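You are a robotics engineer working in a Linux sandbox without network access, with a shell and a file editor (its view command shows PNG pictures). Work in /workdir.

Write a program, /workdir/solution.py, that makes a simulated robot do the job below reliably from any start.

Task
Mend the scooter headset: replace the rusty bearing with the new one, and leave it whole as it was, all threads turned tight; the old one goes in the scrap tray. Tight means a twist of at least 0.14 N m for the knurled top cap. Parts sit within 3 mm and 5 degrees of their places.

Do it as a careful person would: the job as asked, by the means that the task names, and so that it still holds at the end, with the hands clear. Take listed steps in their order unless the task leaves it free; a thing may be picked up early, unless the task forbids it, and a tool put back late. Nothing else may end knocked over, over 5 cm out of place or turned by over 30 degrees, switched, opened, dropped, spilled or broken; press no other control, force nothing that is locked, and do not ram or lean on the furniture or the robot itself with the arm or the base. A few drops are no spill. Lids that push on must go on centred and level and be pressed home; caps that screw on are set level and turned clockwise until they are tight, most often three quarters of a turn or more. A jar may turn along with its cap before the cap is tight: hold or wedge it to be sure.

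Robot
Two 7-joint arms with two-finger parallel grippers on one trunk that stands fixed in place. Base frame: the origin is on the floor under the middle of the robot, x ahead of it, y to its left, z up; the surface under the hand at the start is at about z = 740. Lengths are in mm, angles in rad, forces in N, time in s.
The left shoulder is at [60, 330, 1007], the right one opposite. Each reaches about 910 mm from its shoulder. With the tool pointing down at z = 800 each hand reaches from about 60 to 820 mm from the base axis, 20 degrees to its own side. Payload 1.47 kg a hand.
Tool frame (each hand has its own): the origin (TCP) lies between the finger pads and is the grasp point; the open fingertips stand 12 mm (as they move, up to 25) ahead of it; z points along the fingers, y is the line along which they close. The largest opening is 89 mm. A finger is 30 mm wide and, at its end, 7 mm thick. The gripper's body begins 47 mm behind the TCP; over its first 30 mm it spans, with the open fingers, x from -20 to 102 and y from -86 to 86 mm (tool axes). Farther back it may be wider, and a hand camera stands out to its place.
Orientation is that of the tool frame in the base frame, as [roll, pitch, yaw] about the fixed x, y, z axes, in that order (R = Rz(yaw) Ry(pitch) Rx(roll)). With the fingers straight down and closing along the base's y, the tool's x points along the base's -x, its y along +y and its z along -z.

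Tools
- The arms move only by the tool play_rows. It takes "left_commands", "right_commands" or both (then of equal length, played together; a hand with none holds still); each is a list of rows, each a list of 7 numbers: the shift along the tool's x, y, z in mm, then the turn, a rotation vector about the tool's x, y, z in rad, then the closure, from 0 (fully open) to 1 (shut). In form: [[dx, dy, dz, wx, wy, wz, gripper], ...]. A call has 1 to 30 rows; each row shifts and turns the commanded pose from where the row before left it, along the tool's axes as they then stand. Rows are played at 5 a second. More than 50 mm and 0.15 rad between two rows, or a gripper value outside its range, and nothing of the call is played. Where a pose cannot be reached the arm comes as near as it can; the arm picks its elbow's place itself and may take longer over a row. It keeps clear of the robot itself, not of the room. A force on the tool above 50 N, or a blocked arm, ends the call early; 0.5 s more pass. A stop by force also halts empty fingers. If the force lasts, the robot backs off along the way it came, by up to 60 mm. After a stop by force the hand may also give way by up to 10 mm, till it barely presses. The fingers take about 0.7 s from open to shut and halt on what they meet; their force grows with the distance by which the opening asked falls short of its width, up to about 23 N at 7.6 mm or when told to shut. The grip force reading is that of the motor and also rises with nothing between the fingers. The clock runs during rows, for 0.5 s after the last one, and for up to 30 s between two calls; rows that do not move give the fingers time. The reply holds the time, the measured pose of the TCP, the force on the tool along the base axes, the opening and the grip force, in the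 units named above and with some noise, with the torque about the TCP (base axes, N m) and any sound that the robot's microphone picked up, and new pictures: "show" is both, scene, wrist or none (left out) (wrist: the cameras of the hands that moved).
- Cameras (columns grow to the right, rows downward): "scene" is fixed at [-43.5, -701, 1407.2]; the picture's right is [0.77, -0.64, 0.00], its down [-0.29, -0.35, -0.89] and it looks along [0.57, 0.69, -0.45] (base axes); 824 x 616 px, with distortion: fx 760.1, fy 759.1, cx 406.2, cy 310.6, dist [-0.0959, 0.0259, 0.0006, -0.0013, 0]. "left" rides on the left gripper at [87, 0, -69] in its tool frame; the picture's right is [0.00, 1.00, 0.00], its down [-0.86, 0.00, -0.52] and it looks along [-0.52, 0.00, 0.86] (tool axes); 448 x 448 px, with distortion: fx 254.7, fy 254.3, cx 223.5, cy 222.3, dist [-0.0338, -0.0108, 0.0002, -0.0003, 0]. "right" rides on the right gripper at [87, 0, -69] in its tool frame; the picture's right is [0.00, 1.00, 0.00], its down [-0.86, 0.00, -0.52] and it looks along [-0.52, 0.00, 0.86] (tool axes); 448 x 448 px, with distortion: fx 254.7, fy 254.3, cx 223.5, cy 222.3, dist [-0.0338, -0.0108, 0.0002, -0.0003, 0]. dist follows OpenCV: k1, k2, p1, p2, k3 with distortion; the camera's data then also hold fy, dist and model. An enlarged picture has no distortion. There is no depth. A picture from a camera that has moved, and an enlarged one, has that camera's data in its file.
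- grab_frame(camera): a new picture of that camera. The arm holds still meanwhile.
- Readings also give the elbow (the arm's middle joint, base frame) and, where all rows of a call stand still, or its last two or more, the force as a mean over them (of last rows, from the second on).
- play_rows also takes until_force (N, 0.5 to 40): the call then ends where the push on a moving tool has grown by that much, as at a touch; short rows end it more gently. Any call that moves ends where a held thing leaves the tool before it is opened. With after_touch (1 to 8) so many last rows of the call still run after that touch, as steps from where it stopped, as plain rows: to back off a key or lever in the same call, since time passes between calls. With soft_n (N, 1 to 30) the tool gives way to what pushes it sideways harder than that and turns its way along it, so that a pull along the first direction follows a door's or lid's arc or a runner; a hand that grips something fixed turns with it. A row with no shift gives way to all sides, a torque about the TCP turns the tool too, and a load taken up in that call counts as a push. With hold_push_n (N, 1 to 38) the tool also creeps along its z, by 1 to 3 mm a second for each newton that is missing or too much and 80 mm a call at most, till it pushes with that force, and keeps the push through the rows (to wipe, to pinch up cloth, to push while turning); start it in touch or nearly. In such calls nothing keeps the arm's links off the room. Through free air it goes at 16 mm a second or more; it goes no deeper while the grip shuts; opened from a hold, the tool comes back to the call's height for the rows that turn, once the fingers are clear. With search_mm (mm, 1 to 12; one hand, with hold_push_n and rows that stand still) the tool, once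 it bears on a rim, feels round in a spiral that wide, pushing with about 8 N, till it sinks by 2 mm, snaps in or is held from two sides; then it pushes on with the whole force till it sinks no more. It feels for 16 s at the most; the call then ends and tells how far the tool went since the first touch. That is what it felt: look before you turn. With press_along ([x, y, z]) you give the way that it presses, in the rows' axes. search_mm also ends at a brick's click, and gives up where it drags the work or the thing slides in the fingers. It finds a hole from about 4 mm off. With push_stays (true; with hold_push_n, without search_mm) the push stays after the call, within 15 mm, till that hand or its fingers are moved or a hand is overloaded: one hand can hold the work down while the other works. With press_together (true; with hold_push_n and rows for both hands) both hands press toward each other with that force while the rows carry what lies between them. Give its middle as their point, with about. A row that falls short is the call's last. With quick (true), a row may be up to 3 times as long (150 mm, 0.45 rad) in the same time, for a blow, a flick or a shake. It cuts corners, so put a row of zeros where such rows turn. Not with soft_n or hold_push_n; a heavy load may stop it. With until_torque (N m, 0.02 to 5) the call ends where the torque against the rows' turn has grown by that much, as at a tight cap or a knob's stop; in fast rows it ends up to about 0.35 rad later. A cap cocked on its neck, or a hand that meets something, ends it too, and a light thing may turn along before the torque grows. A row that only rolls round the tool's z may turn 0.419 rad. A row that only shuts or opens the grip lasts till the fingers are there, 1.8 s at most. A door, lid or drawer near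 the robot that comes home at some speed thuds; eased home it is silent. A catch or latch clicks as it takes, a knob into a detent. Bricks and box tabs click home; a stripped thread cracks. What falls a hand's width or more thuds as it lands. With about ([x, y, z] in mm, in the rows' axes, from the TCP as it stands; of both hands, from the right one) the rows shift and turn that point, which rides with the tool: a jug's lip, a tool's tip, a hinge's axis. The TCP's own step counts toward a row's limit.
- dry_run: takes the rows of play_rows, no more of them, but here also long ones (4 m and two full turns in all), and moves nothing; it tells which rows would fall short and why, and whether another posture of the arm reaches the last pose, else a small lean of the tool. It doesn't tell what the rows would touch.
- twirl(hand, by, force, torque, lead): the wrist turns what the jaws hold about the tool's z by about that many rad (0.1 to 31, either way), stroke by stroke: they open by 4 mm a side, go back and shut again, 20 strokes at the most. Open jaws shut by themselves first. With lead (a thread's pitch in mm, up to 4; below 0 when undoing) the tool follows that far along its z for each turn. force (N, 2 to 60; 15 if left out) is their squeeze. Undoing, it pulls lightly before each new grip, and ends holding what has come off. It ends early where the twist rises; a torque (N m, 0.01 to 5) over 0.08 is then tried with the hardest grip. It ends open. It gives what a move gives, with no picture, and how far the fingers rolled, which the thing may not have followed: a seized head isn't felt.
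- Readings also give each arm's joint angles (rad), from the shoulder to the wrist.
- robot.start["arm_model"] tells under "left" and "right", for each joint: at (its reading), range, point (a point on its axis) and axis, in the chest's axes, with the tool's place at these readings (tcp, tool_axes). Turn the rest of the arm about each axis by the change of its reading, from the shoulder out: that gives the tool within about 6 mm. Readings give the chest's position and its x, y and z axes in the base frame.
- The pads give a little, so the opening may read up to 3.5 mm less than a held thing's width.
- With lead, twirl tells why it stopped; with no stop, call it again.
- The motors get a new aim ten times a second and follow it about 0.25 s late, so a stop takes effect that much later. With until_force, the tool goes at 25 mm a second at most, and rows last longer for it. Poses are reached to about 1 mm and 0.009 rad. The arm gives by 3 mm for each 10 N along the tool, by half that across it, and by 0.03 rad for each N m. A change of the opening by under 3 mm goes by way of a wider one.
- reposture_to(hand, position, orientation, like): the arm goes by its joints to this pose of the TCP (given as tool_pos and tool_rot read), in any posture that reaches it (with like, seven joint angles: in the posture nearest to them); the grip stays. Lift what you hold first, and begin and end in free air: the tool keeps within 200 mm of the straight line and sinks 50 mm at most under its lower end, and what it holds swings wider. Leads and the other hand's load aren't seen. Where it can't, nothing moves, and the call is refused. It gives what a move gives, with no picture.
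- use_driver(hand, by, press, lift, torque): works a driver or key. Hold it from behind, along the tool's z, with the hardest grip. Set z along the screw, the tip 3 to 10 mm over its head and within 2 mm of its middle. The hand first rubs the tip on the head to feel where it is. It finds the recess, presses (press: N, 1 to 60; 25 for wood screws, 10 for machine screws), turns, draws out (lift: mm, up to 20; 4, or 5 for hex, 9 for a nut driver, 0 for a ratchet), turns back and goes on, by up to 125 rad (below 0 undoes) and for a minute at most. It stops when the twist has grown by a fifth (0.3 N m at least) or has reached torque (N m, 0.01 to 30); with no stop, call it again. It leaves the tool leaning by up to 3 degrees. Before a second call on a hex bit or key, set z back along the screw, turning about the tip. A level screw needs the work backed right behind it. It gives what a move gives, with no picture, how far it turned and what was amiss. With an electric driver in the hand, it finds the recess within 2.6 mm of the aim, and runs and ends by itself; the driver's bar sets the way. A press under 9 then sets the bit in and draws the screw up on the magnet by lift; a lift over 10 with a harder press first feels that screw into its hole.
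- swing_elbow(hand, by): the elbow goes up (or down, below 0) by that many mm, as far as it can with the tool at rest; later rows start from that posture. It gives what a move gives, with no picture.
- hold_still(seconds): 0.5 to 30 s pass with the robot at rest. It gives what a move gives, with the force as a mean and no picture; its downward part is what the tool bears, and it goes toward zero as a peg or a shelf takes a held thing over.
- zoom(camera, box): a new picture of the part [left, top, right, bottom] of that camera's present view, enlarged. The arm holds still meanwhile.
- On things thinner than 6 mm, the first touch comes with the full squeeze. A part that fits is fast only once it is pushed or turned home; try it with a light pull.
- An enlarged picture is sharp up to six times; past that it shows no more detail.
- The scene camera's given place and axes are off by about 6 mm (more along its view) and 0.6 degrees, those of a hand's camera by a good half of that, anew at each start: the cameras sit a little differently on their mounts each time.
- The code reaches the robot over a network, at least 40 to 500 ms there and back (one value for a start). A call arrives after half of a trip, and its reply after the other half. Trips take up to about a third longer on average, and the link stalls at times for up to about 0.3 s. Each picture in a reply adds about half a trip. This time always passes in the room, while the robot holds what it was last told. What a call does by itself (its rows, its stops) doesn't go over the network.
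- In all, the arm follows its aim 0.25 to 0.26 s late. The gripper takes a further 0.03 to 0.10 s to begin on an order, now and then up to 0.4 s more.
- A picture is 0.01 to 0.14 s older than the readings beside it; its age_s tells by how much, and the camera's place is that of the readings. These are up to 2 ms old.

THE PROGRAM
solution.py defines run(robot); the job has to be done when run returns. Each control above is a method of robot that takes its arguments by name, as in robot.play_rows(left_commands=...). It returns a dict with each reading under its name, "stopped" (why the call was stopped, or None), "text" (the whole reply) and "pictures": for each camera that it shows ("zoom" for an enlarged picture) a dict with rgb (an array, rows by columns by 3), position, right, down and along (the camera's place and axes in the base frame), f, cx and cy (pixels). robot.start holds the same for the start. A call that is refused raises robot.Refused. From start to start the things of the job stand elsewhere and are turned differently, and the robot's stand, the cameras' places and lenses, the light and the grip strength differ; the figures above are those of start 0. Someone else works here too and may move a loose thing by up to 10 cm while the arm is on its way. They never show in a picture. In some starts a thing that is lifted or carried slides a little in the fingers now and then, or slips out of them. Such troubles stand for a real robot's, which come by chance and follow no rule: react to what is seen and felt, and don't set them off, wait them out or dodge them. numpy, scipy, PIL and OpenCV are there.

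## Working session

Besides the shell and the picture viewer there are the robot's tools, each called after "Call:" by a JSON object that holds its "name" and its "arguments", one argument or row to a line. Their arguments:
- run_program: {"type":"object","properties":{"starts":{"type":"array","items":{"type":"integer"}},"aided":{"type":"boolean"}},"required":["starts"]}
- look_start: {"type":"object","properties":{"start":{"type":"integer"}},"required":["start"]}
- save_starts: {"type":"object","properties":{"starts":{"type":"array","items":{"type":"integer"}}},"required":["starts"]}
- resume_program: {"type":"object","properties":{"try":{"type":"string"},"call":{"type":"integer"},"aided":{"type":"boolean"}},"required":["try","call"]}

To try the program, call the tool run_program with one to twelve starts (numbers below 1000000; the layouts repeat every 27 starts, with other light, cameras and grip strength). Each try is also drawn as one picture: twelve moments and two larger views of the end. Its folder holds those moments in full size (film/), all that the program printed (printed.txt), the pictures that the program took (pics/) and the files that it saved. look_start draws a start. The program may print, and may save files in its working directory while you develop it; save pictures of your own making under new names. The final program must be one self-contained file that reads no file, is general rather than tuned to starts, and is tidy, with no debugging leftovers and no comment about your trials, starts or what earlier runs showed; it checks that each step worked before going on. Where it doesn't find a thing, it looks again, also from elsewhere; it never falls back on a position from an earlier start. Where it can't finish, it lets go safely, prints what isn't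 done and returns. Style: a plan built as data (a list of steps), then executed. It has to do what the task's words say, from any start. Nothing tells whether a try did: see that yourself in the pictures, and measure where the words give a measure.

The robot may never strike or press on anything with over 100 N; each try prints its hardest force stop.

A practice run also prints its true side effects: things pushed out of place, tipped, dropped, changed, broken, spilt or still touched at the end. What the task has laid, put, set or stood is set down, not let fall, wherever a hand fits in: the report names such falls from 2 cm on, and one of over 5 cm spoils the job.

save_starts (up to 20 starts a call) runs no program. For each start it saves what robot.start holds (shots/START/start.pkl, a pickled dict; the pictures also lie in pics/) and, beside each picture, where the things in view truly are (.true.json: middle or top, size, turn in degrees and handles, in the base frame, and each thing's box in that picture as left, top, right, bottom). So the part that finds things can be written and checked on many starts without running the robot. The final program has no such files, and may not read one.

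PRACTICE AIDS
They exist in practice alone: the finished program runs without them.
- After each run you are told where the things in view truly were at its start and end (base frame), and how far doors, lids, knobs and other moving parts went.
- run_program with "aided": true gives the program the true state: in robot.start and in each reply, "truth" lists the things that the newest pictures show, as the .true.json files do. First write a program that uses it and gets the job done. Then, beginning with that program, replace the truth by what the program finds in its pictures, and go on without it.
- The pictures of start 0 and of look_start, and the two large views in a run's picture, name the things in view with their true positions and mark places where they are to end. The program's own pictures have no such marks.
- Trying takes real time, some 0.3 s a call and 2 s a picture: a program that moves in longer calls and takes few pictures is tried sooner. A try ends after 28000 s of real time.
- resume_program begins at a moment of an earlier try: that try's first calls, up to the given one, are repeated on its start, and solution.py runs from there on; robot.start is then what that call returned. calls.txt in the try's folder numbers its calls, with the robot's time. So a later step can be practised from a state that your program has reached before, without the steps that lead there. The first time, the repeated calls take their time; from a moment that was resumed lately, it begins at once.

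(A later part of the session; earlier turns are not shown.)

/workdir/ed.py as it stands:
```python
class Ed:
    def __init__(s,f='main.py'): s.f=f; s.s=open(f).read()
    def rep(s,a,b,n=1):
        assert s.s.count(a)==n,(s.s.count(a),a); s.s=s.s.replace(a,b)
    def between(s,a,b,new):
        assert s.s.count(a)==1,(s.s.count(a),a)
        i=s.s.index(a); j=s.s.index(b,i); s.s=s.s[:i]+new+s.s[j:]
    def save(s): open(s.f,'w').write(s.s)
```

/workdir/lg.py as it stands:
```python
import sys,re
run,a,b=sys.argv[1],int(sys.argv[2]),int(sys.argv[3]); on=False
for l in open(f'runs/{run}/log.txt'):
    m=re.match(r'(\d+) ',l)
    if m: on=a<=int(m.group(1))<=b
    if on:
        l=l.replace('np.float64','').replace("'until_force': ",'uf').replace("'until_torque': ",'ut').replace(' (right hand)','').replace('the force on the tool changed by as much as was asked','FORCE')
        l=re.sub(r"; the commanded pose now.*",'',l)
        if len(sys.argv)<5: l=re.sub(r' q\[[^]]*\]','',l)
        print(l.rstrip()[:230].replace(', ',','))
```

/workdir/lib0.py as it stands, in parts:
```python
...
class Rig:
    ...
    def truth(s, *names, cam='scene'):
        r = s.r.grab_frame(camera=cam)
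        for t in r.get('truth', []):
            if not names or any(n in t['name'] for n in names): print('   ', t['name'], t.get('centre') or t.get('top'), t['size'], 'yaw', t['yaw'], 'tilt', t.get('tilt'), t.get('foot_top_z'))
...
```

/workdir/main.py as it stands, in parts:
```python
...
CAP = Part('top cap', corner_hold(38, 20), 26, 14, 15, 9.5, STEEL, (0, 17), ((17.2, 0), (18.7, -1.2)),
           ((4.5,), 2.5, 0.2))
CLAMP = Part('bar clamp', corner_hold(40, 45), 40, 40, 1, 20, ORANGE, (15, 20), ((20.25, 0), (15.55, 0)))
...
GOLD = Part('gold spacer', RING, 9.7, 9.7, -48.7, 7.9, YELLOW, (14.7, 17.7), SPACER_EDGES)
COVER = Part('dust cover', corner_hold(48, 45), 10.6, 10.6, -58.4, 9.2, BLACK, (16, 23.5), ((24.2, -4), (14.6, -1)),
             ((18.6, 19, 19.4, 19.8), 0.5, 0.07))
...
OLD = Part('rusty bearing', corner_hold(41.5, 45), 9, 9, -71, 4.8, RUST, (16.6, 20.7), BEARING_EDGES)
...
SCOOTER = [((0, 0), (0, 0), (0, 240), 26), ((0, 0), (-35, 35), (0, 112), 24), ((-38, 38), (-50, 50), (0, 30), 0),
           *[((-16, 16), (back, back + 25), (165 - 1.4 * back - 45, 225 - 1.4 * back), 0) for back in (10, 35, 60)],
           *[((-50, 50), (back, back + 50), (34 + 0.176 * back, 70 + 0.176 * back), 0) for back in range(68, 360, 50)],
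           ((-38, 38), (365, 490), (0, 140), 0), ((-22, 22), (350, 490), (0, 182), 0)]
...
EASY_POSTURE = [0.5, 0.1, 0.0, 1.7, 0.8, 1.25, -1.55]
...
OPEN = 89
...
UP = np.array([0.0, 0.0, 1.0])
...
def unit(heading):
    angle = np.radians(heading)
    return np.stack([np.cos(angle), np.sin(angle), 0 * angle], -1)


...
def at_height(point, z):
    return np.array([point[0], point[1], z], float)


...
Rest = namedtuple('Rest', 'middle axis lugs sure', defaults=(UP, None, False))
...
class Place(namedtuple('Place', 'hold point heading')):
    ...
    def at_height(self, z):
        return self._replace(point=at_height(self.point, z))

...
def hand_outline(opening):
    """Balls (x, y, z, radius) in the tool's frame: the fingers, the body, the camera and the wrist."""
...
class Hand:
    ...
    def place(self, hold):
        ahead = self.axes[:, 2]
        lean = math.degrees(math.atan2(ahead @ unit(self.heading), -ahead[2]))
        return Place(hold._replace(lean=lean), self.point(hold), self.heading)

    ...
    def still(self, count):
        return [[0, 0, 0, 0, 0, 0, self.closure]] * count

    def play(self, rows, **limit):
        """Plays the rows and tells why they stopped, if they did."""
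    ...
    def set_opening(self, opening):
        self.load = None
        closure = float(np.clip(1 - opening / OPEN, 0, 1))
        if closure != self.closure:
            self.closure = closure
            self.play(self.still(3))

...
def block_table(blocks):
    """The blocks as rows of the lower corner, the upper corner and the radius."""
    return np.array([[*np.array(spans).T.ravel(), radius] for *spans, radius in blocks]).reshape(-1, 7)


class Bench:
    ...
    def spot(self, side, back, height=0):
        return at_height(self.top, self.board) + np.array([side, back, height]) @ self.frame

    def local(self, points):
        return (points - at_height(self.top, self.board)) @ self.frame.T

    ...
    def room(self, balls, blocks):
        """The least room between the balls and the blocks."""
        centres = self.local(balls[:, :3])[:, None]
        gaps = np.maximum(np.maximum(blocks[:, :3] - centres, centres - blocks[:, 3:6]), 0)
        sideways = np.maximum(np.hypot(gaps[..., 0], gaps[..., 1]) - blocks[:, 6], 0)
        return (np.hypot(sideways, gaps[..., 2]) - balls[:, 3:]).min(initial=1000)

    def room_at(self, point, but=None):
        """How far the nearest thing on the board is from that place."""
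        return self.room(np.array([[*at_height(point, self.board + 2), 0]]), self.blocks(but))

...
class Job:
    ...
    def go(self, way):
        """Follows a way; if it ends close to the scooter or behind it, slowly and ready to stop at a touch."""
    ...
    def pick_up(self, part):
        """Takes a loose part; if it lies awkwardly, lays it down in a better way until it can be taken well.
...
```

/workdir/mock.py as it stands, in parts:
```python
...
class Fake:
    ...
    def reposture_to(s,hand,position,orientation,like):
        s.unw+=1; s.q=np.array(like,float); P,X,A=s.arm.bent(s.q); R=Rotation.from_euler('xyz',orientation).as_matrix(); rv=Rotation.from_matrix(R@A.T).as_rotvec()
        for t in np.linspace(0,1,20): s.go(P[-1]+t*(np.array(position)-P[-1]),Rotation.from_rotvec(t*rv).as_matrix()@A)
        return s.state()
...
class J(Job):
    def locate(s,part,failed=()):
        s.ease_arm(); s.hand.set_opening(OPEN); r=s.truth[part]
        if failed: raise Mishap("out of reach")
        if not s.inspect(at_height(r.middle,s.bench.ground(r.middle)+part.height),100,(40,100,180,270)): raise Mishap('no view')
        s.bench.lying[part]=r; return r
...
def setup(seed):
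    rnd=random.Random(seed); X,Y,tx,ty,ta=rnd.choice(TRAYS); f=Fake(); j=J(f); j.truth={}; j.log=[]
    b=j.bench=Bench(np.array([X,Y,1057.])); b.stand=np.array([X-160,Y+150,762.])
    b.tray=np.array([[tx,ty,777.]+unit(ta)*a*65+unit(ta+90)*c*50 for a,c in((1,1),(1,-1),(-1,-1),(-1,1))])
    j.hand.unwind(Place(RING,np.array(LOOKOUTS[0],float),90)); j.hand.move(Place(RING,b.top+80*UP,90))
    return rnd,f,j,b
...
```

```bash
cd /workdir && python3 - <<'E'
from ed import Ed
e=Ed()
e.rep('''        """Goes to the place by the joints, ending in an easy posture."""
        position, axes = place.pose
        orientation = Rotation.from_matrix(axes).as_euler('xyz')
        self.state = self.robot.reposture_to(hand='right', position=position.tolist(),
                                             orientation=orientation.tolist(), like=EASY_POSTURE)
        self.play(self.still(2))
''','''        """Goes to the place by the joints, ending in an easy posture; by way of one halfway if need be."""
        position, axes = place.pose
        orientation = Rotation.from_matrix(axes).as_euler('xyz')
        for share in (1, 0.5, 1):
            like = self.joints + share * (EASY_POSTURE - self.joints)
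            self.state = self.robot.reposture_to(hand='right', position=position.tolist(),
                                                 orientation=orientation.tolist(), like=like.tolist())
            if share == 1 and not self.wound_up:
                break
        self.play(self.still(2))
''')
e.save()
E
sed -i 's/s.ease_arm(); s.hand.set_opening(OPEN); r=s.truth/s.ease_arm(); r=s.truth/' mock.py
time OMP_NUM_THREADS=1 python3 mock.py "list(range(200,320))" | cut -c1-230; cat t32.py | head -40
```

```text
Counter({('top cap', 'ok'): 36, ('bar clamp', 'ok'): 34, ('centring ring', 'ok'): 15, ('gold spacer', 'ok'): 15, ('dust cover', 'ok'): 15, ('centring ring', 'out of reach'): 2, ('dust cover', 'out of reach'): 1, ('bar clamp', 'out
grips Counter({2: 48, 3: 36, 1: 24, 4: 6, 7: 1}) dist [ 858.  1838.6 4121. ] cpu [3. 4. 6.] short 2
202 centring ring out of reach [571.0, 66.0] [-10.0, 81.0] 90 23 0 0 3 4 ['outofreach','outofreach','outofreach']
228 centring ring out of reach [621.0, 16.0] [-28.0, 92.0] 180 37 0 0 3 5 ['outofreach','outofreach','outofreach']
253 dust cover out of reach [471.0, 16.0] [27.0, 206.0] 0 62 0 0 4 6 ['outofreach','outofreach','outofreach']
269 top cap ok [571.0, 66.0] [217.0, -113.0] 41 50 2 687 1 2 [('grip',36,60,38),('lay',71,19,[150.0,-2.0]),('grip',90,20,38)]
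285 bar clamp ok [471.0, -34.0] [59.0, 142.0] 90 51 29 4121 5 6 [('grip',-15,60,40),('lay',-50,60,[150.0,220.0]),'tofitsaim',('grip',130,20,40),('lay',-25,20,[115.0,120.0]),('grip',155,0,40),('lay',-25,0,[150.0,380.0])]
300 bar clamp out of reach [471.0, -34.0] [56.0, 229.0] 90 63 0 0 4 4 ['outofreach','outofreach','outofreach']
304 top cap out of reach [521.0, -34.0] [7.0, 143.0] 180 50 0 0 3 3 ['outofreach','outofreach','outofreach']
from mock import *
for X,Y,tx,ty,ta in TRAYS+[(471,16,450,174,-149),(471,16,467,161,3),(621,-34,583,139,42),(571,16,418,-31,89),(621,66,470,50,10),(471,66,315,50,90)]:
    f=Fake(); j=J(f); j.truth={}; j.log=[]
    b=j.bench=Bench(np.array([X,Y,1057.])); b.stand=np.array([X-160,Y+150,762.])
    b.tray=np.array([[tx,ty,777.]+unit(ta)*a*65+unit(ta+90)*c*50 for a,c in((1,1),(1,-1),(-1,-1),(-1,1))])
    j.hand.unwind(Place(RING,np.array(LOOKOUTS[0],float),90)); j.hand.move(Place(RING,b.top+80*UP,90))
    for p in [CAP,CLAMP,PURPLE,GOLD,COVER,BLUE,OLD][:-1]: aside(j,p)
    j.ease_arm(); h=j.hand; j.travel(Place(OLD.hold,b.top+17*UP,90)); f.width=41.5; h.grasp(OLD,OLD.hold); b.stack=[]
    want=j.rate(j.tray_berths(OLD))[0][1].place.heading
    j.carry_down(want); hb=h.heading
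    o=j.go_to_best(j.tray_berths(OLD))
    print((X,Y,tx,ty),'want',want,'bay',round(hb),np.round(b.local(b.bay())),'end',o.place.heading,'top of way',round(max(p.point[2] for p in j.trail[-1])-b.board),f.short)
real	3m9.846s
user	5m47.964s
sys	0m0.303s
```

```bash
cd /workdir && cat > t37.py <<'E'
import sys,importlib.util
spec=importlib.util.spec_from_file_location('main',sys.argv[1]); mm=importlib.util.module_from_spec(spec); sys.modules['main']=mm; spec.loader.exec_module(mm)
from mock import *
OLDV='v7d' in sys.argv[1]
def case2(seed):
    rnd,f,j,b=setup(seed); part=rnd.choice([CLAMP,CLAMP,CAP,COVER,GOLD]); b.stack=[OLD]
    while True:
        mid=b.spot(rnd.uniform(55,110),rnd.uniform(-60,340))
        if b.room_at(mid)>part.hold.width/2+8: break
    a=rnd.uniform(-120,-60)
    j.truth[part]=Rest(at_height(mid,b.board+part.height-part.body/2),UP,unit(a) if part is CLAMP else None,True)
    worst=[1e3]; go=f.go; S=block_table(SCOOTER); wary=[0]; pr=f.play_rows
    def spy(p,R):
        go(p,R); B=hand_outline(round(f.w)); worst[0]=min(worst[0],b.room(np.column_stack([p+B[:,:3]@R.T,B[:,3]]),S))
    def play(right_commands,**k):
        wary[0]+=k.get('until_force')==10; return pr(right_commands,**k)
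    f.go=spy; f.play_rows=play
    if OLDV: j.hand.set_opening(OPEN)
    try: j.pick_up(part); res='ok'
    except Mishap as e: res=str(e)
    return seed,part.name,res,np.round(b.local(mid)[:2]).tolist(),round(worst[0],1),wary[0]
with Pool() as p: R=p.map(case2,range(80),1)
print(collections.Counter(r[2] for r in R),'clearance <0:',sum(r[4]<0 for r in R),'least',sorted(r[4] for r in R)[:10],'wary',sum(r[5]>0 for r in R))
print([r for r in R if r[2]!='ok'])
E
OMP_NUM_THREADS=1 python3 t37.py main_v7d.py; OMP_NUM_THREADS=1 python3 t37.py main.py
```

```text
Counter({'ok': 77, 'out of reach': 3}) clearance <0: 4 least [np.float64(-4.6), np.float64(-4.1), np.float64(-3.0), np.float64(-2.4), np.float64(0.3), np.float64(0.6), np.float64(0.8), np.float64(1.0), np.float64(1.2), np.float64(1.5)] wary 0
[(6, 'bar clamp', 'out of reach', [55.0, 205.0], np.float64(79.3), 0), (22, 'bar clamp', 'out of reach', [56.0, 339.0], np.float64(45.9), 0), (62, 'bar clamp', 'out of reach', [59.0, 266.0], np.float64(32.4), 0)]
Counter({'ok': 77, 'out of reach': 3}) clearance <0: 0 least [np.float64(1.0), np.float64(1.1), np.float64(1.6), np.float64(1.6), np.float64(2.0), np.float64(2.7), np.float64(3.2), np.float64(3.4), np.float64(3.9), np.float64(4.0)] wary 14
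[(6, 'bar clamp', 'out of reach', [55.0, 205.0], np.float64(79.3), 0), (22, 'bar clamp', 'out of reach', [56.0, 339.0], np.float64(45.9), 0), (62, 'bar clamp', 'out of reach', [59.0, 266.0], np.float64(32.4), 0)]
```

```bash
cd /workdir && cp main.py main_v7e.py && cat main.py dev.py inject.py > solution.py
```

```text
(no output)
```

Call:
{"name": "run_program", "arguments": {
  "starts": [143,144,145,146,147,148,149,150],
  "aided": true
}}

```text
start 143: the program ran to its end; ended at 1035 s after 609 calls; force stops 0; side effects: none; picture: runs/040_start143/film.png
truly, at the start (base frame, mm): new bearing middle [461.0, 116.0, 766.0], turned -90.0 degrees; black dust cover middle [621.0, -34.0, 993.0], turned -90.0 degrees; gold headset spacer middle [621.0, -34.0, 1004.0], turned -90.0 degrees; purple headset spacer middle [621.0, -34.0, 1013.0], turned -90.0 degrees; orange bar clamp middle [621.0, -39.0, 1038.0], turned -90.0 degrees; knurled top cap middle [621.0, -34.0, 1059.0], turned -90.0 degrees; rusty bearing middle [621.0, -34.0, 981.0], turned -90.0 degrees; scrap tray top [606.0, 176.0, 756.0], turned 90.0 degrees
truly, at the end (base frame, mm): new bearing middle [621.0, -33.0, 981.0], turned -92.0 degrees; black dust cover middle [621.0, -33.0, 993.0], turned -91.0 degrees; gold headset spacer middle [621.0, -34.0, 1004.0], turned -91.0 degrees; purple headset spacer middle [621.0, -33.0, 1013.0], turned -90.0 degrees; orange bar clamp middle [621.0, -39.0, 1038.0], turned -90.0 degrees; knurled top cap middle [621.0, -33.0, 1064.0], turned -37.0 degrees; rusty bearing middle [607.0, 178.0, 760.0], turned -130.0 degrees; scrap tray top [606.0, 177.0, 756.0], turned 90.0 degrees; teal scooter middle [621.0, -243.0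, 906.0], turned -90.0 degrees
  INJECT call 278 rusty bearing at [76.2, 23.1, 340.0]
  ! call 278 t530.5 go<carry_down: the rusty bearing slipped in the fingers
Mishap in the step "put the rusty bearing in the scrap tray": the rusty bearing slipped in the fingers.
  INJECT call 337 new bearing at [140.5, -0.7, 84.6]
  ! call 337 t625.9 go<bring:new: the new bearing slipped in the fingers
Mishap in the step "fit the new bearing": the new bearing slipped in the fingers.
  INJECT call 387 centring ring at [161.7, 30.2, 49.9]
  ! call 387 t701.5 go<bring:centring: the centring ring slipped in the fingers
Mishap in the step "fit the centring ring": the centring ring slipped in the fingers.
  INJECT call 474 gold spacer at [145.4, 79.5, 50.0]
  ! call 474 t832.4 go<bring:gold: the gold spacer slipped in the fingers
Mishap in the step "fit the gold spacer": the gold spacer slipped in the fingers.
    locate 542-546 bar clamp [148.2,-241.3,20.0] tilt 0 sure True; miss [0.5,7.0,0.3] {'size': [53.0,40.0,40.0],'tilt': 0,'foot_top_z': [752.0,792.0]}
The headset is mended.
calls 609 pics 81 t 1034.7

start 144: the program ran to its end; ended at 1505 s after 849 calls; force stops 1, the hardest at 50 N; side effects: none; picture: runs/040_start144/film.png
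truly, at the start (base frame, mm): new bearing middle [311.0, 166.0, 766.0], turned -90.0 degrees; black dust cover middle [471.0, 16.0, 993.0], turned -90.0 degrees; gold headset spacer middle [471.0, 16.0, 1004.0], turned -90.0 degrees; purple headset spacer middle [471.0, 16.0, 1013.0], turned -90.0 degrees; orange bar clamp middle [471.0, 11.0, 1038.0], turned -90.0 degrees; knurled top cap middle [471.0, 16.0, 1059.0], turned -90.0 degrees; rusty bearing middle [471.0, 16.0, 981.0], turned -90.0 degrees; scrap tray top [303.0, 22.0, 756.0], turned 103.0 degrees; teal scooter middle [471.0, -194.0, 906.0], turned -90.0 degrees
truly, at the end (base frame, mm): new bearing middle [471.0, 16.0, 981.0], turned -100.0 degrees; black dust cover middle [471.0, 16.0, 993.0], turned -83.0 degrees; gold headset spacer middle [471.0, 16.0, 1004.0], turned -98.0 degrees; purple headset spacer middle [471.0, 16.0, 1013.0], turned -100.0 degrees; orange bar clamp middle [471.0, 11.0, 1038.0], turned -89.0 degrees; knurled top cap middle [471.0, 16.0, 1064.0], turned -12.0 degrees; rusty bearing middle [302.0, 22.0, 760.0], turned -7.0 degrees; scrap tray top [303.0, 22.0, 756.0], turned 103.0 degrees; teal scooter middle [471.0, -194.0, 906.0], turned -90.0 degrees
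! call 119 t240.9 go<carry_down: the top cap slipped in the fingers
Mishap in the step "unscrew the top cap and put it aside": the top cap slipped in the fingers.
    locate 125-138 top cap [146.0,158.1,7.0] tilt 180 sure False; miss [0.5,0.3,-6.7] {'size': [38.0,38.0,26.0],'tilt': 180,'foot_top_z': [752.0,778.0]}
  ! call 152 t326.7 lay_down:top<pick_up:top: the arm was stopped (stopped in row 10 (right hand): the force on the tool passed its limi
Mishap in the step "unscrew the top cap and put it aside": the arm was stopped (stopped in row 10 (right hand): the force on the tool passed its limit at 50 N (the readings are from after the stop); the commanded pose is now the measured one).
    locate 159-167 top cap [148.6,141.5,7.0] tilt 180 sure False; miss [0.7,-0.1,-6.7] {'size': [38.0,38.0,26.0],'tilt': 180,'foot_top_z': [752.0,778.0]}
    locate 182-186 top cap [149.6,140.0,7.0] tilt 180 sure False; miss [0.8,0.3,-6.7] {'size': [38.0,38.0,26.0],'tilt': 180,'foot_top_z': [752.0,778.0]}
    locate 200-204 top cap [147.7,381.5,7.0] tilt 180 sure False; miss [1.8,-0.1,-6.7] {'size': [38.0,38.0,26.0],'tilt': 180,'foot_top_z': [752.0,778.0]}
    locate 219-230 top cap [149.3,305.5,17.7] tilt 41 sure False; miss [0.2,-4.1,5.0] {'size': [38.0,38.0,26.0],'tilt': 41,'foot_top_z': [737.0,791.0]}
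  INJECT call 305 bar clamp at [140.0, 260.2, 319.3]
  ! call 305 t587.7 go<carry_down: the bar clamp slipped in the fingers
Mishap in the step "take off the bar clamp": the bar clamp slipped in the fingers.
    locate 311-321 bar clamp [146.6,202.0,20.0] tilt 180 sure False; miss [0.6,-7.3,-0.0] {'size': [53.0,40.0,40.0],'tilt': 180,'foot_top_z': [752.0,792.0]}
    locate 335-343 bar clamp [150.4,261.2,20.0] tilt 90 sure False; miss [0.5,-0.6,-6.0] {'size': [53.0,40.0,40.0],'tilt': 90,'foot_top_z': [752.0,805.0]}
  INJECT call 427 gold spacer at [139.3, 259.1, 157.3]
  ! call 427 t798.0 go<carry_down: the gold spacer slipped in the fingers
Mishap in the step "take off the gold spacer": the gold spacer slipped in the fingers.
  ! call 523 t976.9 go<carry_down: the rusty bearing slipped in the fingers
Mishap in the step "put the rusty bearing in the scrap tray": the rusty bearing slipped in the fingers.
  INJECT call 627 centring ring at [58.0, 102.8, 330.2]
  ! call 627 t1160.2 go<bring:centring: the centring ring slipped in the fingers
Mishap in the step "fit the centring ring": the centring ring slipped in the fingers.
The headset is mended.
calls 849 pics 105 t 1504.7

start 145: the program ran to its end; ended at 1321 s after 775 calls; force stops 0; side effects: none; picture: runs/040_start145/film.png
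truly, at the start (base frame, mm): new bearing middle [311.0, 166.0, 766.0], turned -90.0 degrees; black dust cover middle [471.0, 16.0, 993.0], turned -90.0 degrees; gold headset spacer middle [471.0, 16.0, 1004.0], turned -90.0 degrees; purple headset spacer middle [471.0, 16.0, 1013.0], turned -90.0 degrees; orange bar clamp middle [471.0, 11.0, 1038.0], turned -90.0 degrees; knurled top cap middle [471.0, 16.0, 1059.0], turned -90.0 degrees; rusty bearing middle [471.0, 16.0, 981.0], turned -90.0 degrees; scrap tray top [437.0, 184.0, 756.0], turned 94.0 degrees
truly, at the end (base frame, mm): new bearing middle [472.0, 17.0, 981.0], turned -100.0 degrees; black dust cover middle [472.0, 17.0, 993.0], turned -97.0 degrees; gold headset spacer middle [471.0, 17.0, 1003.0], turned -90.0 degrees; purple headset spacer middle [471.0, 17.0, 1013.0], turned -90.0 degrees; orange bar clamp middle [472.0, 11.0, 1038.0], turned -90.0 degrees; knurled top cap middle [471.0, 17.0, 1064.0], turned -12.0 degrees; rusty bearing middle [436.0, 185.0, 760.0], turned -160.0 degrees; scrap tray top [437.0, 185.0, 756.0], turned 94.0 degrees; teal scooter middle [471.0, -193.0, 906.0], turned -90.0 degrees
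  INJECT call 164 bar clamp at [140.2, -0.2, 280.7]
  ! call 164 t303.4 go<carry_down: the bar clamp slipped in the fingers
Mishap in the step "take off the bar clamp": the bar clamp slipped in the fingers.
    locate 170-177 bar clamp [97.6,-38.5,20.0] tilt 90 sure False; miss [-5.7,2.5,0.9] {'size': [53.0,40.0,40.0],'tilt': 90,'foot_top_z': [743.0,798.0]}
  ! call 227 t462.8 pick_up:bar<take:bar: the bar clamp slipped in the fingers
Mishap in the step "take off the bar clamp": the bar clamp slipped in the fingers.
    locate 233-237 bar clamp [158.3,-7.4,20.0] tilt 0 sure True; miss [-3.2,6.3,-0.1] {'size': [53.0,40.0,40.0],'tilt': 0,'foot_top_z': [752.0,792.0]}
  ! call 409 t765.2 go<bring:centring: the centring ring slipped in the fingers
Mishap in the step "fit the centring ring": the centring ring slipped in the fingers.
    locate 415-422 centring ring [177.2,76.8,15.1] tilt 180 sure False; miss [-1.3,2.1,4.0] {'size': [38.0,37.0,9.0],'tilt': 24,'foot_top_z': [748.0,778.0]}
    locate 431-442 centring ring [177.7,94.7,4.5] tilt 0 sure False; miss [-0.8,0.2,-5.6] {'size': [38.0,37.0,9.0],'tilt': 21,'foot_top_z': [751.0,773.0]}
  ! call 477 t877.0 go<bring:centring: the centring ring slipped in the fingers
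Mishap in the step "fit the centring ring": the centring ring slipped in the fingers.
  INJECT call 528 dust cover at [140.5, 0.5, 120.3]
  ! call 528 t952.4 go<bring:dust: the dust cover slipped in the fingers
Mishap in the step "fit the dust cover": the dust cover slipped in the fingers.
  INJECT call 627 bar clamp at [141.7, 70.2, 55.1]
  ! call 627 t1098.3 go<bring:bar: the bar clamp slipped in the fingers
Mishap in the step "fit the bar clamp": the bar clamp slipped in the fingers.
    locate 633-647 bar clamp [140.4,54.6,20.0] tilt 0 sure True; miss [-1.1,7.5,-0.1] {'size': [53.0,40.0,40.0],'tilt': 0,'foot_top_z': [752.0,792.0]}
  INJECT call 687 top cap at [148.3, -224.4, 51.6]
  ! call 687 t1180.0 go<bring:top: the top cap slipped in the fingers
Mishap in the step "cap": the top cap slipped in the fingers.
    locate 693-718 top cap [164.7,-249.4,17.7] tilt 41 sure False; miss [-4.3,0.6,5.6] {'size': [38.0,38.0,26.0],'tilt': 41,'foot_top_z': [740.0,788.0]}
The headset is mended.
calls 775 pics 101 t 1321.0

start 146: the program ran to its end; ended at 1081 s after 613 calls; force stops 0; side effects: none; picture: runs/040_start146/film.png
truly, at the start (base frame, mm): new bearing middle [411.0, 216.0, 766.0], turned -90.0 degrees; black dust cover middle [571.0, 66.0, 993.0], turned -90.0 degrees; gold headset spacer middle [571.0, 66.0, 1004.0], turned -90.0 degrees; purple headset spacer middle [571.0, 66.0, 1013.0], turned -90.0 degrees; orange bar clamp middle [571.0, 61.0, 1038.0], turned -90.0 degrees; knurled top cap middle [571.0, 66.0, 1059.0], turned -90.0 degrees; rusty bearing middle [571.0, 66.0, 981.0], turned -90.0 degrees; scrap tray top [556.0, 276.0, 756.0], turned 90.0 degrees; teal scooter middle [571.0, -144.0, 906.0], turned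 -90.0 degrees
truly, at the end (base frame, mm): new bearing middle [572.0, 66.0, 981.0], turned -89.0 degrees; black dust cover middle [572.0, 66.0, 993.0], turned -91.0 degrees; gold headset spacer middle [572.0, 66.0, 1004.0], turned -90.0 degrees; purple headset spacer middle [572.0, 67.0, 1013.0], turned -90.0 degrees; orange bar clamp middle [572.0, 60.0, 1038.0], turned -89.0 degrees; knurled top cap middle [572.0, 67.0, 1064.0], turned -37.0 degrees; rusty bearing middle [557.0, 275.0, 760.0], turned -161.0 degrees; scrap tray top [556.0, 276.0, 756.0], turned 90.0 degrees; teal scooter middle [571.0, -144.0, 906.0], turned -90.0 degrees
  INJECT call 302 new bearing at [140.4, 0.2, 131.5]
  ! call 302 t586.4 go<bring:new: the new bearing slipped in the fingers
Mishap in the step "fit the new bearing": the new bearing slipped in the fingers.
  INJECT call 390 dust cover at [140.3, 1.6, 260.9]
  ! call 390 t729.2 go<bring:dust: the dust cover slipped in the fingers
Mishap in the step "fit the dust cover": the dust cover slipped in the fingers.
  INJECT call 475 purple spacer at [146.6, 145.0, 50.0]
  ! call 475 t863.5 go<bring:purple: the purple spacer slipped in the fingers
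Mishap in the step "fit the purple spacer": the purple spacer slipped in the fingers.
  INJECT call 577 top cap at [140.5, -0.2, 121.0]
  ! call 577 t1024.9 go<bring:top: the top cap slipped in the fingers
Mishap in the step "cap": the top cap slipped in the fingers.
The headset is mended.
calls 613 pics 79 t 1080.9

start 147: the program ran to its end; ended at 1105 s after 666 calls; force stops 0; side effects: none; picture: runs/040_start147/film.png
truly, at the start (base frame, mm): new bearing middle [361.0, 116.0, 766.0], turned -90.0 degrees; black dust cover middle [521.0, -34.0, 993.0], turned -90.0 degrees; gold headset spacer middle [521.0, -34.0, 1004.0], turned -90.0 degrees; purple headset spacer middle [521.0, -34.0, 1013.0], turned -90.0 degrees; orange bar clamp middle [521.0, -39.0, 1038.0], turned -90.0 degrees; knurled top cap middle [521.0, -34.0, 1059.0], turned -90.0 degrees; rusty bearing middle [521.0, -34.0, 981.0], turned -90.0 degrees; scrap tray top [506.0, 176.0, 756.0], turned 90.0 degrees
truly, at the end (base frame, mm): new bearing middle [520.0, -34.0, 981.0], turned -90.0 degrees; black dust cover middle [521.0, -34.0, 993.0], turned -89.0 degrees; gold headset spacer middle [521.0, -34.0, 1003.0], turned -89.0 degrees; purple headset spacer middle [521.0, -34.0, 1013.0], turned -89.0 degrees; orange bar clamp middle [521.0, -40.0, 1038.0], turned -90.0 degrees; knurled top cap middle [521.0, -34.0, 1064.0], turned -81.0 degrees; rusty bearing middle [508.0, 176.0, 760.0], turned -165.0 degrees; scrap tray top [506.0, 176.0, 756.0], turned 90.0 degrees; teal scooter middle [521.0, -244.0, 906.0], turned -90.0 degrees
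  INJECT call 187 purple spacer at [140.3, -0.6, 89.5]
  ! call 187 t352.8 go<carry_down: the purple spacer slipped in the fingers
Mishap in the step "take off the purple spacer": the purple spacer slipped in the fingers.
  INJECT call 304 rusty bearing at [14.3, -210.2, 38.1]
  ! call 304 t554.5 scrap:rusty: the rusty bearing slipped in the fingers
Mishap in the step "put the rusty bearing in the scrap tray": the rusty bearing slipped in the fingers.
  INJECT call 508 bar clamp at [139.1, 2.2, 302.9]
  ! call 508 t865.2 go<bring:bar: the bar clamp slipped in the fingers
Mishap in the step "fit the bar clamp": the bar clamp slipped in the fingers.
    locate 514-521 bar clamp [140.8,-43.4,20.0] tilt 90 sure False; miss [-1.5,-0.9,-6.0] {'size': [53.0,40.0,40.0],'tilt': 90,'foot_top_z': [752.0,805.0]}
  INJECT call 583 top cap at [139.2, 0.0, 50.3]
  ! call 583 t975.7 go<bring:top: the top cap slipped in the fingers
Mishap in the step "cap": the top cap slipped in the fingers.
    locate 589-596 top cap [137.6,-16.4,17.7] tilt 41 sure False; miss [1.0,-3.5,5.7] {'size': [38.0,38.0,26.0],'tilt': 41,'foot_top_z': [737.0,791.0]}
  ! call 605 t1010.7 pick_up:top<take:top: the top cap slipped in the fingers
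Mishap in the step "cap": the top cap slipped in the fingers.
    locate 611-615 top cap [137.6,-15.3,17.7] tilt 41 sure False; miss [1.1,-3.6,5.7] {'size': [38.0,38.0,26.0],'tilt': 42,'foot_top_z': [736.0,791.0]}
The headset is mended.
calls 666 pics 84 t 1104.6

start 148: the program ran to its end; ended at 912 s after 560 calls; force stops 0; side effects: none; picture: runs/040_start148/film.png
truly, at the start (base frame, mm): new bearing middle [361.0, 116.0, 766.0], turned -90.0 degrees; black dust cover middle [521.0, -34.0, 993.0], turned -90.0 degrees; gold headset spacer middle [521.0, -34.0, 1004.0], turned -90.0 degrees; purple headset spacer middle [521.0, -34.0, 1013.0], turned -90.0 degrees; orange bar clamp middle [521.0, -39.0, 1038.0], turned -90.0 degrees; knurled top cap middle [521.0, -34.0, 1059.0], turned -90.0 degrees; rusty bearing middle [521.0, -34.0, 981.0], turned -90.0 degrees; scrap tray top [348.0, -30.0, 756.0], turned -131.0 degrees; teal scooter middle [521.0, -244.0, 906.0], turned -90.0 degrees
truly, at the end (base frame, mm): new bearing middle [522.0, -33.0, 981.0], turned -90.0 degrees; black dust cover middle [522.0, -33.0, 993.0], turned 6.0 degrees; gold headset spacer middle [522.0, -33.0, 1003.0], turned -88.0 degrees; purple headset spacer middle [522.0, -33.0, 1013.0], turned -90.0 degrees; orange bar clamp middle [521.0, -39.0, 1038.0], turned -90.0 degrees; knurled top cap middle [522.0, -33.0, 1064.0], turned -38.0 degrees; rusty bearing middle [345.0, -28.0, 760.0], turned -89.0 degrees; scrap tray top [344.0, -27.0, 756.0], turned -128.0 degrees; teal scooter middle [521.0, -243.0, 906.0], turned -90.0 degrees
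    locate 179-183 bar clamp [149.2,299.2,20.0] tilt 0 sure True; miss [-0.0,7.2,-0.0] {'size': [53.0,40.0,40.0],'tilt': 0,'foot_top_z': [752.0,792.0]}
  INJECT call 241 dust cover at [84.0, 72.0, 364.6]
  ! call 241 t429.0 go<carry_down: the dust cover slipped in the fingers
Mishap in the step "take off the dust cover": the dust cover slipped in the fingers.
    locate 474-478 bar clamp [149.5,299.2,20.0] tilt 0 sure True; miss [-0.1,7.2,-0.0] {'size': [53.0,40.0,40.0],'tilt': 0,'foot_top_z': [752.0,792.0]}
  INJECT call 491 bar clamp at [27.1, 23.9, 338.9]
  ! call 491 t816.3 go<bring:bar: the bar clamp slipped in the fingers
Mishap in the step "fit the bar clamp": the bar clamp slipped in the fingers.
The headset is mended.
calls 560 pics 72 t 912.3

start 149: the program ran to its end; ended at 983 s after 627 calls; force stops 0; side effects: none; picture: runs/040_start149/film.png
truly, at the start (base frame, mm): new bearing middle [411.0, 116.0, 766.0], turned -90.0 degrees; black dust cover middle [571.0, -34.0, 993.0], turned -90.0 degrees; gold headset spacer middle [571.0, -34.0, 1004.0], turned -90.0 degrees; purple headset spacer middle [571.0, -34.0, 1013.0], turned -90.0 degrees; orange bar clamp middle [571.0, -39.0, 1038.0], turned -90.0 degrees; knurled top cap middle [571.0, -34.0, 1059.0], turned -90.0 degrees; rusty bearing middle [571.0, -34.0, 981.0], turned -90.0 degrees; scrap tray top [550.0, 112.0, 756.0], turned 159.0 degrees
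truly, at the end (base frame, mm): new bearing middle [571.0, -33.0, 981.0], turned -91.0 degrees; black dust cover middle [571.0, -33.0, 993.0], turned -90.0 degrees; gold headset spacer middle [571.0, -33.0, 1003.0], turned -90.0 degrees; purple headset spacer middle [571.0, -33.0, 1013.0], turned -90.0 degrees; orange bar clamp middle [571.0, -39.0, 1038.0], turned -90.0 degrees; knurled top cap middle [571.0, -33.0, 1064.0], turned -32.0 degrees; rusty bearing middle [552.0, 112.0, 760.0], turned 106.0 degrees; scrap tray top [550.0, 113.0, 756.0], turned 159.0 degrees; teal scooter middle [571.0, -243.0, 906.0], turned -90.0 degrees
  INJECT call 210 gold spacer at [139.5, -0.3, 158.1]
  ! call 210 t379.8 go<carry_down: the gold spacer slipped in the fingers
Mishap in the step "take off the gold spacer": the gold spacer slipped in the fingers.
  INJECT call 299 rusty bearing at [112.4, 75.6, 268.0]
  ! call 299 t525.9 go<carry_down: the rusty bearing slipped in the fingers
Mishap in the step "put the rusty bearing in the scrap tray": the rusty bearing slipped in the fingers.
  INJECT call 486 purple spacer at [152.4, 30.3, 49.8]
  ! call 486 t791.3 go<bring:purple: the purple spacer slipped in the fingers
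Mishap in the step "fit the purple spacer": the purple spacer slipped in the fingers.
  INJECT call 577 top cap at [149.5, 220.4, 51.6]
  ! call 577 t916.2 go<bring:top: the top cap slipped in the fingers
Mishap in the step "cap": the top cap slipped in the fingers.
The headset is mended.
calls 627 pics 85 t 983.0

start 150: the program ran to its end; ended at 903 s after 522 calls; force stops 0; side effects: none; picture: runs/040_start150/film.png
truly, at the start (base frame, mm): new bearing middle [461.0, 116.0, 766.0], turned -90.0 degrees; black dust cover middle [621.0, -34.0, 993.0], turned -90.0 degrees; gold headset spacer middle [621.0, -34.0, 1004.0], turned -90.0 degrees; purple headset spacer middle [621.0, -34.0, 1013.0], turned -90.0 degrees; orange bar clamp middle [621.0, -39.0, 1038.0], turned -90.0 degrees; knurled top cap middle [621.0, -33.0, 1059.0], turned -90.0 degrees; rusty bearing middle [621.0, -34.0, 981.0], turned -90.0 degrees; scrap tray top [623.0, 102.0, 756.0], turned 173.0 degrees
truly, at the end (base frame, mm): new bearing middle [621.0, -33.0, 981.0], turned -89.0 degrees; black dust cover middle [621.0, -33.0, 993.0], turned -90.0 degrees; gold headset spacer middle [621.0, -33.0, 1004.0], turned -90.0 degrees; purple headset spacer middle [621.0, -33.0, 1013.0], turned -90.0 degrees; orange bar clamp middle [621.0, -39.0, 1038.0], turned -89.0 degrees; knurled top cap middle [621.0, -33.0, 1064.0], turned -30.0 degrees; rusty bearing middle [622.0, 102.0, 760.0], turned -180.0 degrees; scrap tray top [623.0, 102.0, 756.0], turned 173.0 degrees; teal scooter middle [621.0, -243.0, 906.0], turned -90.0 degrees
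  INJECT call 252 centring ring at [140.1, -0.1, 86.5]
  ! call 252 t476.1 go<carry_down: the centring ring slipped in the fingers
Mishap in the step "take off the centring ring": the centring ring slipped in the fingers.
The headset is mended.
calls 522 pics 65 t 902.9
```

```bash
cd /workdir && cp main.py solution.py
```

```text
(no output)
```

```bash
cd /workdir && python3 lg.py 040_start144 138 160 q | cut -c1-260; cmp main.py solution.py; wc -l main.py
```

```text
138 PIC 16 inspect<locate:top
      spots top cap [326.5,-145.0,777.3]
      fit_circles [327.25,-144.53,769.63] d[1.4,-0.1,-7.7] share 0.47
      make_out top cap [327.5,-144.7,758.3] axis[-0.0,-0.0,-1.0] lugsFalse sure False
    locate 125-138 top cap [146.0,158.1,7.0] tilt 180 sure False; miss [0.5,0.3,-6.7] {'size': [38.0,38.0,26.0],'tilt': 180,'foot_top_z': [752.0,778.0]}
139 t266.8 pick_up:top<take:top 3  p[327.0,-143.4,836.3] h120.6 w56.1 F[-0.06,0.01,-0.11] T-0.02 q[0.36,-0.01,-0.18,2.58,0.84,1.09,-2.54,108,-322,1303]
140 DRY right hand would fall short: row 17 (row 17: the arm would meet the robot's body; short by 60.0 mm and 0.192 rad; another posture of the arm reaches the last pose)
142 t274.4 go<pick_up:top 30  p[325.0,-143.1,1031.6] h-20.2 w56.1 F[-0.5,0.3,0.3] T-0.03 q[-0.25,-1.37,0.92,2.64,0.55,1.1,0.57,-202,-220,1098]
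143 t277.4 go<pick_up:top 8  p[310.6,-139.3,810.0] h-19.6 w56.1 F[-0.18,0.07,-0.27] T-0.03 q[-0.27,-0.96,1.87,2.86,-0.51,0.48,2.38,-166,-213,1163]
      option (203,[38.0,70.0,-15.0,18.0],[327.5,-144.7,752.5],-20,[-0.0,-0.0,-35.0],-45) cpu 0.6
144 t279.9 close_on:top<pick_up:top 6 {uf7} p[310.9,-138.1,775.6] h-20.2 w56.1 F[-0.14,-0.07,-0.29] T0.0 q[-0.39,-1.03,2.03,2.8,-0.47,0.44,2.44,-163,-185,1140]
145 t281.1 close_on:top<pick_up:top 3  p[310.9,-138.2,774.4] h-20.2 w56.1 F[-0.13,0.26,0.04] T0.0 q[-0.4,-1.03,2.03,2.8,-0.47,0.44,2.44,-166,-185,1138]
146 t282.7 close_on:top<pick_up:top 3  p[310.7,-138.9,774.9] h-20.0 w37.0 F[0.16,-0.14,0.22] T0.02 q[-0.39,-1.03,2.03,2.8,-0.47,0.43,2.45,-166,-188,1139]
147 t285.3 pick_up:top<take:top 10 {uf12} p[310.4,-138.8,809.3] h-20.0 w37.0 F[0.05,0.11,-0.22] T0.05 q[-0.27,-0.97,1.87,2.85,-0.49,0.48,2.37,-169,-215,1161]
149 t322.4 go<lay_down:top 30 {uf10} p[339.2,-421.8,809.7] h65.2 w37.0 F[-0.1,0.3,0.1] T-0.04 q[1.21,0.13,-1.08,2.59,-0.64,1.04,-0.55,126,-287,1295]
150 t323.2 go<lay_down:top 1 {uf10} p[339.4,-421.7,809.9] h65.1 w37.0 F[0.02,0.14,-0.5] T0.02 q[1.21,0.13,-1.08,2.59,-0.64,1.04,-0.55,126,-287,1295]
      option (68,[38.0,-45.0,-15.0,18.0],[327.5,-446.7,779.2],65,[-0.0,-0.0,-22.2],None) cpu 0.5
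151 t325.6 lay_down:top<pick_up:top 11 {uf2.5} p[340.1,-420.8,788.2] h65.2 w37.0 F[0.4,0.0,-0.9] T-0.01 q[1.2,0.26,-1.07,2.6,-0.55,0.92,-0.58,138,-256,1286] ['stops so far: 1,the hardest at 50 N','stopped in row 10:
152 t326.7 lay_down:top<pick_up:top 2  p[339.8,-421.3,788.2] h65.3 w37.0 F[-0.13,0.24,-0.35] T0.01 q[1.2,0.26,-1.07,2.6,-0.55,0.92,-0.59,138,-256,1286] ['stops so far: 1,the hardest at 50 N']
!!! the arm was stopped (stopped in row 10: the force on the tool passed its limit at 50 N (the readings are from after the stop); the commanded pose is now the measured one)
153 t327.9 recover 3  p[339.8,-421.3,788.2] h65.3 w37.0 F[-0.14,0.2,-0.32] T0.02 q[1.2,0.26,-1.07,2.6,-0.55,0.92,-0.59,138,-256,1286] ['stops so far: 1,the hardest at 50 N']
155 t332.9 go<lay_down:top 19  p[323.6,-143.7,823.0] h90.8 w37.0 F[0.19,-0.26,-1.06] T0.01 q[1.27,-1.54,-2.09,2.84,-0.85,0.58,-1.36,18,-623,990] ['stops so far: 1,the hardest at 50 N']
      option (18,[38.0,70.0,-15.0,18.0],[323.3,-126.7,750.3],91,[-0.0,-0.0,-51.0],None) cpu 0.5
156 t337.3 lay_down:top<recover:top 19 {uf2.5} p[324.2,-144.8,775.0] h90.8 w37.0 F[-0.4,-0.6,0.0] T-0.03 q[1.34,-1.56,-2.23,2.76,-0.91,0.54,-1.45,36,-623,980] ['stops so far: 1,the hardest at 50 N',"stopped in row 1
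157 t338.3 lay_down:top<recover:top 2  p[324.2,-144.8,775.0] h90.8 w37.0 F[-0.03,-0.05,-0.24] T0.01 q[1.34,-1.56,-2.23,2.76,-0.91,0.54,-1.45,36,-623,980] ['stops so far: 1,the hardest at 50 N']
158 t339.8 lay_down:top<recover:top 3  p[324.3,-144.8,775.1] h90.8 w55.1 F[0.13,-0.21,-0.24] T-0.01 q[1.34,-1.56,-2.23,2.76,-0.91,0.54,-1.45,36,-623,980] ['stops so far: 1,the hardest at 50 N']
159 t341.6 lay_down:top<recover:top 6  p[324.0,-144.8,820.0] h90.8 w55.1 F[-0.05,0.07,0.55] T0.01 q[1.28,-1.53,-2.09,2.83,-0.85,0.58,-1.37,17,-624,992] ['stops so far: 1,the hardest at 50 N']
1830 main.py
```

```bash
cd /workdir && ls runs 2>/dev/null | tail -5; ls -d */ | head -30; grep -n "def " main.py | sed -n 1,200p
```

```text
040_start146
040_start147
040_start148
040_start149
040_start150
pics/
runs/
shots/
start0/
view/
26:def corner_hold(width, lean, play=18):
117:def unit(heading):
122:def bearing_of(vector):
126:def angle_between(a, b):
130:def wrap(angle):
134:def in_wrist_range(heading):
139:def at_height(point, z):
143:def apart(a, b):
147:def attitude(heading, tilt, spin=0):
166:    def __init__(self, picture, mount=np.zeros(6), balance=np.ones(3)):
177:    def pixels(self, points):
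188:    def ray(self, pixel):
193:    def in_line(self, point, z):
197:    def sample(self, image, points):
202:    def likeness(self, colour):
210:    def ground_plan(self, colour, middle, reach):
216:    def contrast(self, centres, radii, half):
223:def white_balance(view, bench):
231:def bare_steel(view):
237:def peaks(view, colour, guess, reach, face, around, least):
249:def spots(view, part, guess, reach):
257:def rim_colour(view, part):
263:def patches(view, part, guess, reach):
270:def fit_circles(view, guess, edges, span, depth):
284:    def misses(top):
302:def solve_mount(views, centres):
306:    def misses(x):
319:def clamp_ray(view):
327:def crossing(first, second):
334:def lug_heading(view, top):
347:def tray_corners(view, guess, reach):
361:def ring_of(radius, *heights):
376:def clamp_rest(view, guess, ground, may_be_over):
383:    def misfit(values, tilt, spin, height):
387:        def outline(corners):
410:def edge_gauge(view, guess):
415:    def edginess(points, tangents):
424:def shifts(span):
428:def cap_rest(view, guess, ground):
432:    def fit(heading, tilt, height, radius=18.6):
454:def leaning_rest(view, ring, guess, ground):
459:    def fit(heading, tilt):
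472:def rim_rest(view, ring, guess, ground):
486:def upside_down(view, part, top, lugs):
498:def make_out(view, part, guess, ground, may_be_over):
530:def fingertip(opening):
535:def pinch(hold):
544:    def axes(self):
549:    def pose(self):
553:    def moved(self, by):
556:    def at_height(self, z):
559:    def leaning(self, lean):
562:    def resembles(self, other, within):
567:def path(places, step):
579:def hand_outline(opening):
591:def wrist_and_elbow(place):
601:def hand_balls(place, opening=None):
608:def underside(balls):
612:def strain(place):
624:    def __init__(self, start):
631:    def bent(self, joints):
638:    def forearm(self, joints, places):
664:    def __init__(self, robot):
681:    def position(self):
685:    def axes(self):
689:    def heading(self):
693:    def force(self):
697:    def twist(self):
701:    def opening(self):
705:    def joints(self):
709:    def wound_up(self):
712:    def point(self, hold):
715:    def place(self, hold):
720:    def rows_to(self, poses, longest=1):
731:    def still(self, count):
734:    def play(self, rows, **limit):
746:    def follow(self, poses, **limit):
762:    def move(self, *places, step=40, **limit):
766:    def shift(self, by, step=40, **limit):
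770:    def can_move(self, *places):
776:    def trim(self, place, within=0.6):
783:    def steady_twist(self):
791:    def set_opening(self, opening):
798:    def open_for(self, hold):
801:    def grasp(self, part, hold, slack=0):
808:    def unwind(self, place):
820:    def look(self):
823:    def look_at(self, point, size):
835:def block_table(blocks):
843:    def __init__(self, top):
854:    def board(self):
858:    def front(self):
862:    def frame(self):
865:    def spot(self, side, back, height=0):
868:    def local(self, points):
871:    def seat(self, part):
874:    def carry_height(self, part):
879:    def in_tray(self, point, margin=0):
884:    def at_headset(self, point):
887:    def ground(self, point):
895:    def footing(self, part, point):
899:    def perches(self, part):
904:    def in_bounds(self, point):
908:    def note_loose(self, part, point):
912:    def post(self, top, radius):
916:    def fixtures(self, low=False):
922:    def clutter(self, but=None):
937:    def blocks(self, but=None):
940:    def room(self, balls, blocks):
947:    def room_at(self, point, but=None):
951:    def bay(self):
953:        def cost(back):
968:    def __init__(self, robot):
979:    def clearance(self, places, blocks):
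987:    def arm_follows(self, places, blocks):
996:    def route(self, place, way_in=np.zeros(3)):
1017:    def go(self, way):
1028:    def travel(self, place):
1036:    def ease_arm(self, always=False):
1060:    def drawback(self, option, fixtures, clutter):
1076:    def rate(self, options, but=None):
1081:    def go_to_best(self, options, but=None):
1098:    def rest_left_arm(self):
1103:    def find_headset(self):
1133:    def cap_heading(self, turn):
1136:    def calibrate(self, part):
1154:    def clamp_heading(self):
1159:    def find_tray(self):
1169:    def inspect(self, target, size, rises):
1191:    def strays(self, view, part, spot):
1198:    def likely_places(self, part):
1227:    def locate(self, part, shunned=()):
1249:    def find_new_bearing(self):
1252:    def sight_steerer(self, view):
1260:    def look_at_headset(self, part):
1271:    def bare_clamp(self, view):
1275:    def ring_share(self, part, view, rise):
1281:    def seated(self, part, view):
1288:    def threaded(self, part, view):
1293:    def on_top(self, part, view):
1300:    def see_in_hand(self, part):
1315:    def held_top(self, part):
1318:    def holding_at(self, part, top, heading):
1325:    def grip(self, part, rest, heading, lean, play):
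1341:    def grips(self, part, rest, failed):
1371:    def laying_heading(self, part, rest, place, lean):
1380:    def close_on(self, part, place, slack=0):
1388:    def free_from_wall(self, part, rest):
1405:        def course(heading):
1420:    def pick_up(self, part):
1455:    def berths(self, lean, heading, distance=0, used=()):
1473:    def lay_down(self, lean, heading, distance=0, used=()):
1486:    def carry_down(self, heading):
1495:    def put_aside(self, part):
1503:    def tray_berths(self, part):
1509:    def scrap(self, part):
1546:    def take(self, part):
1556:    def lift_off(self, part, hold):
1570:    def pull_off(self, part):
1593:    def thread_on(self, part, heading):
1622:    def bring(self, part, heading):
1634:    def leave_headset(self, hold):
1640:    def fit(self, part):
1650:    def turn_cap(self, height, end, **limit):
1658:    def regrip_cap(self, height, heading):
1667:    def come_round_cap(self):
1676:    def unscrew_cap(self):
1688:    def screw_on_cap(self):
1724:    def check_headset(self):
1734:    def recover(self):
1761:    def note_loss(self, part, point):
1773:    def let_go(self):
1780:    def withdraw(self):
1806:def carry_out(job, step, after_mishap=False):
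1821:def run(robot):
```

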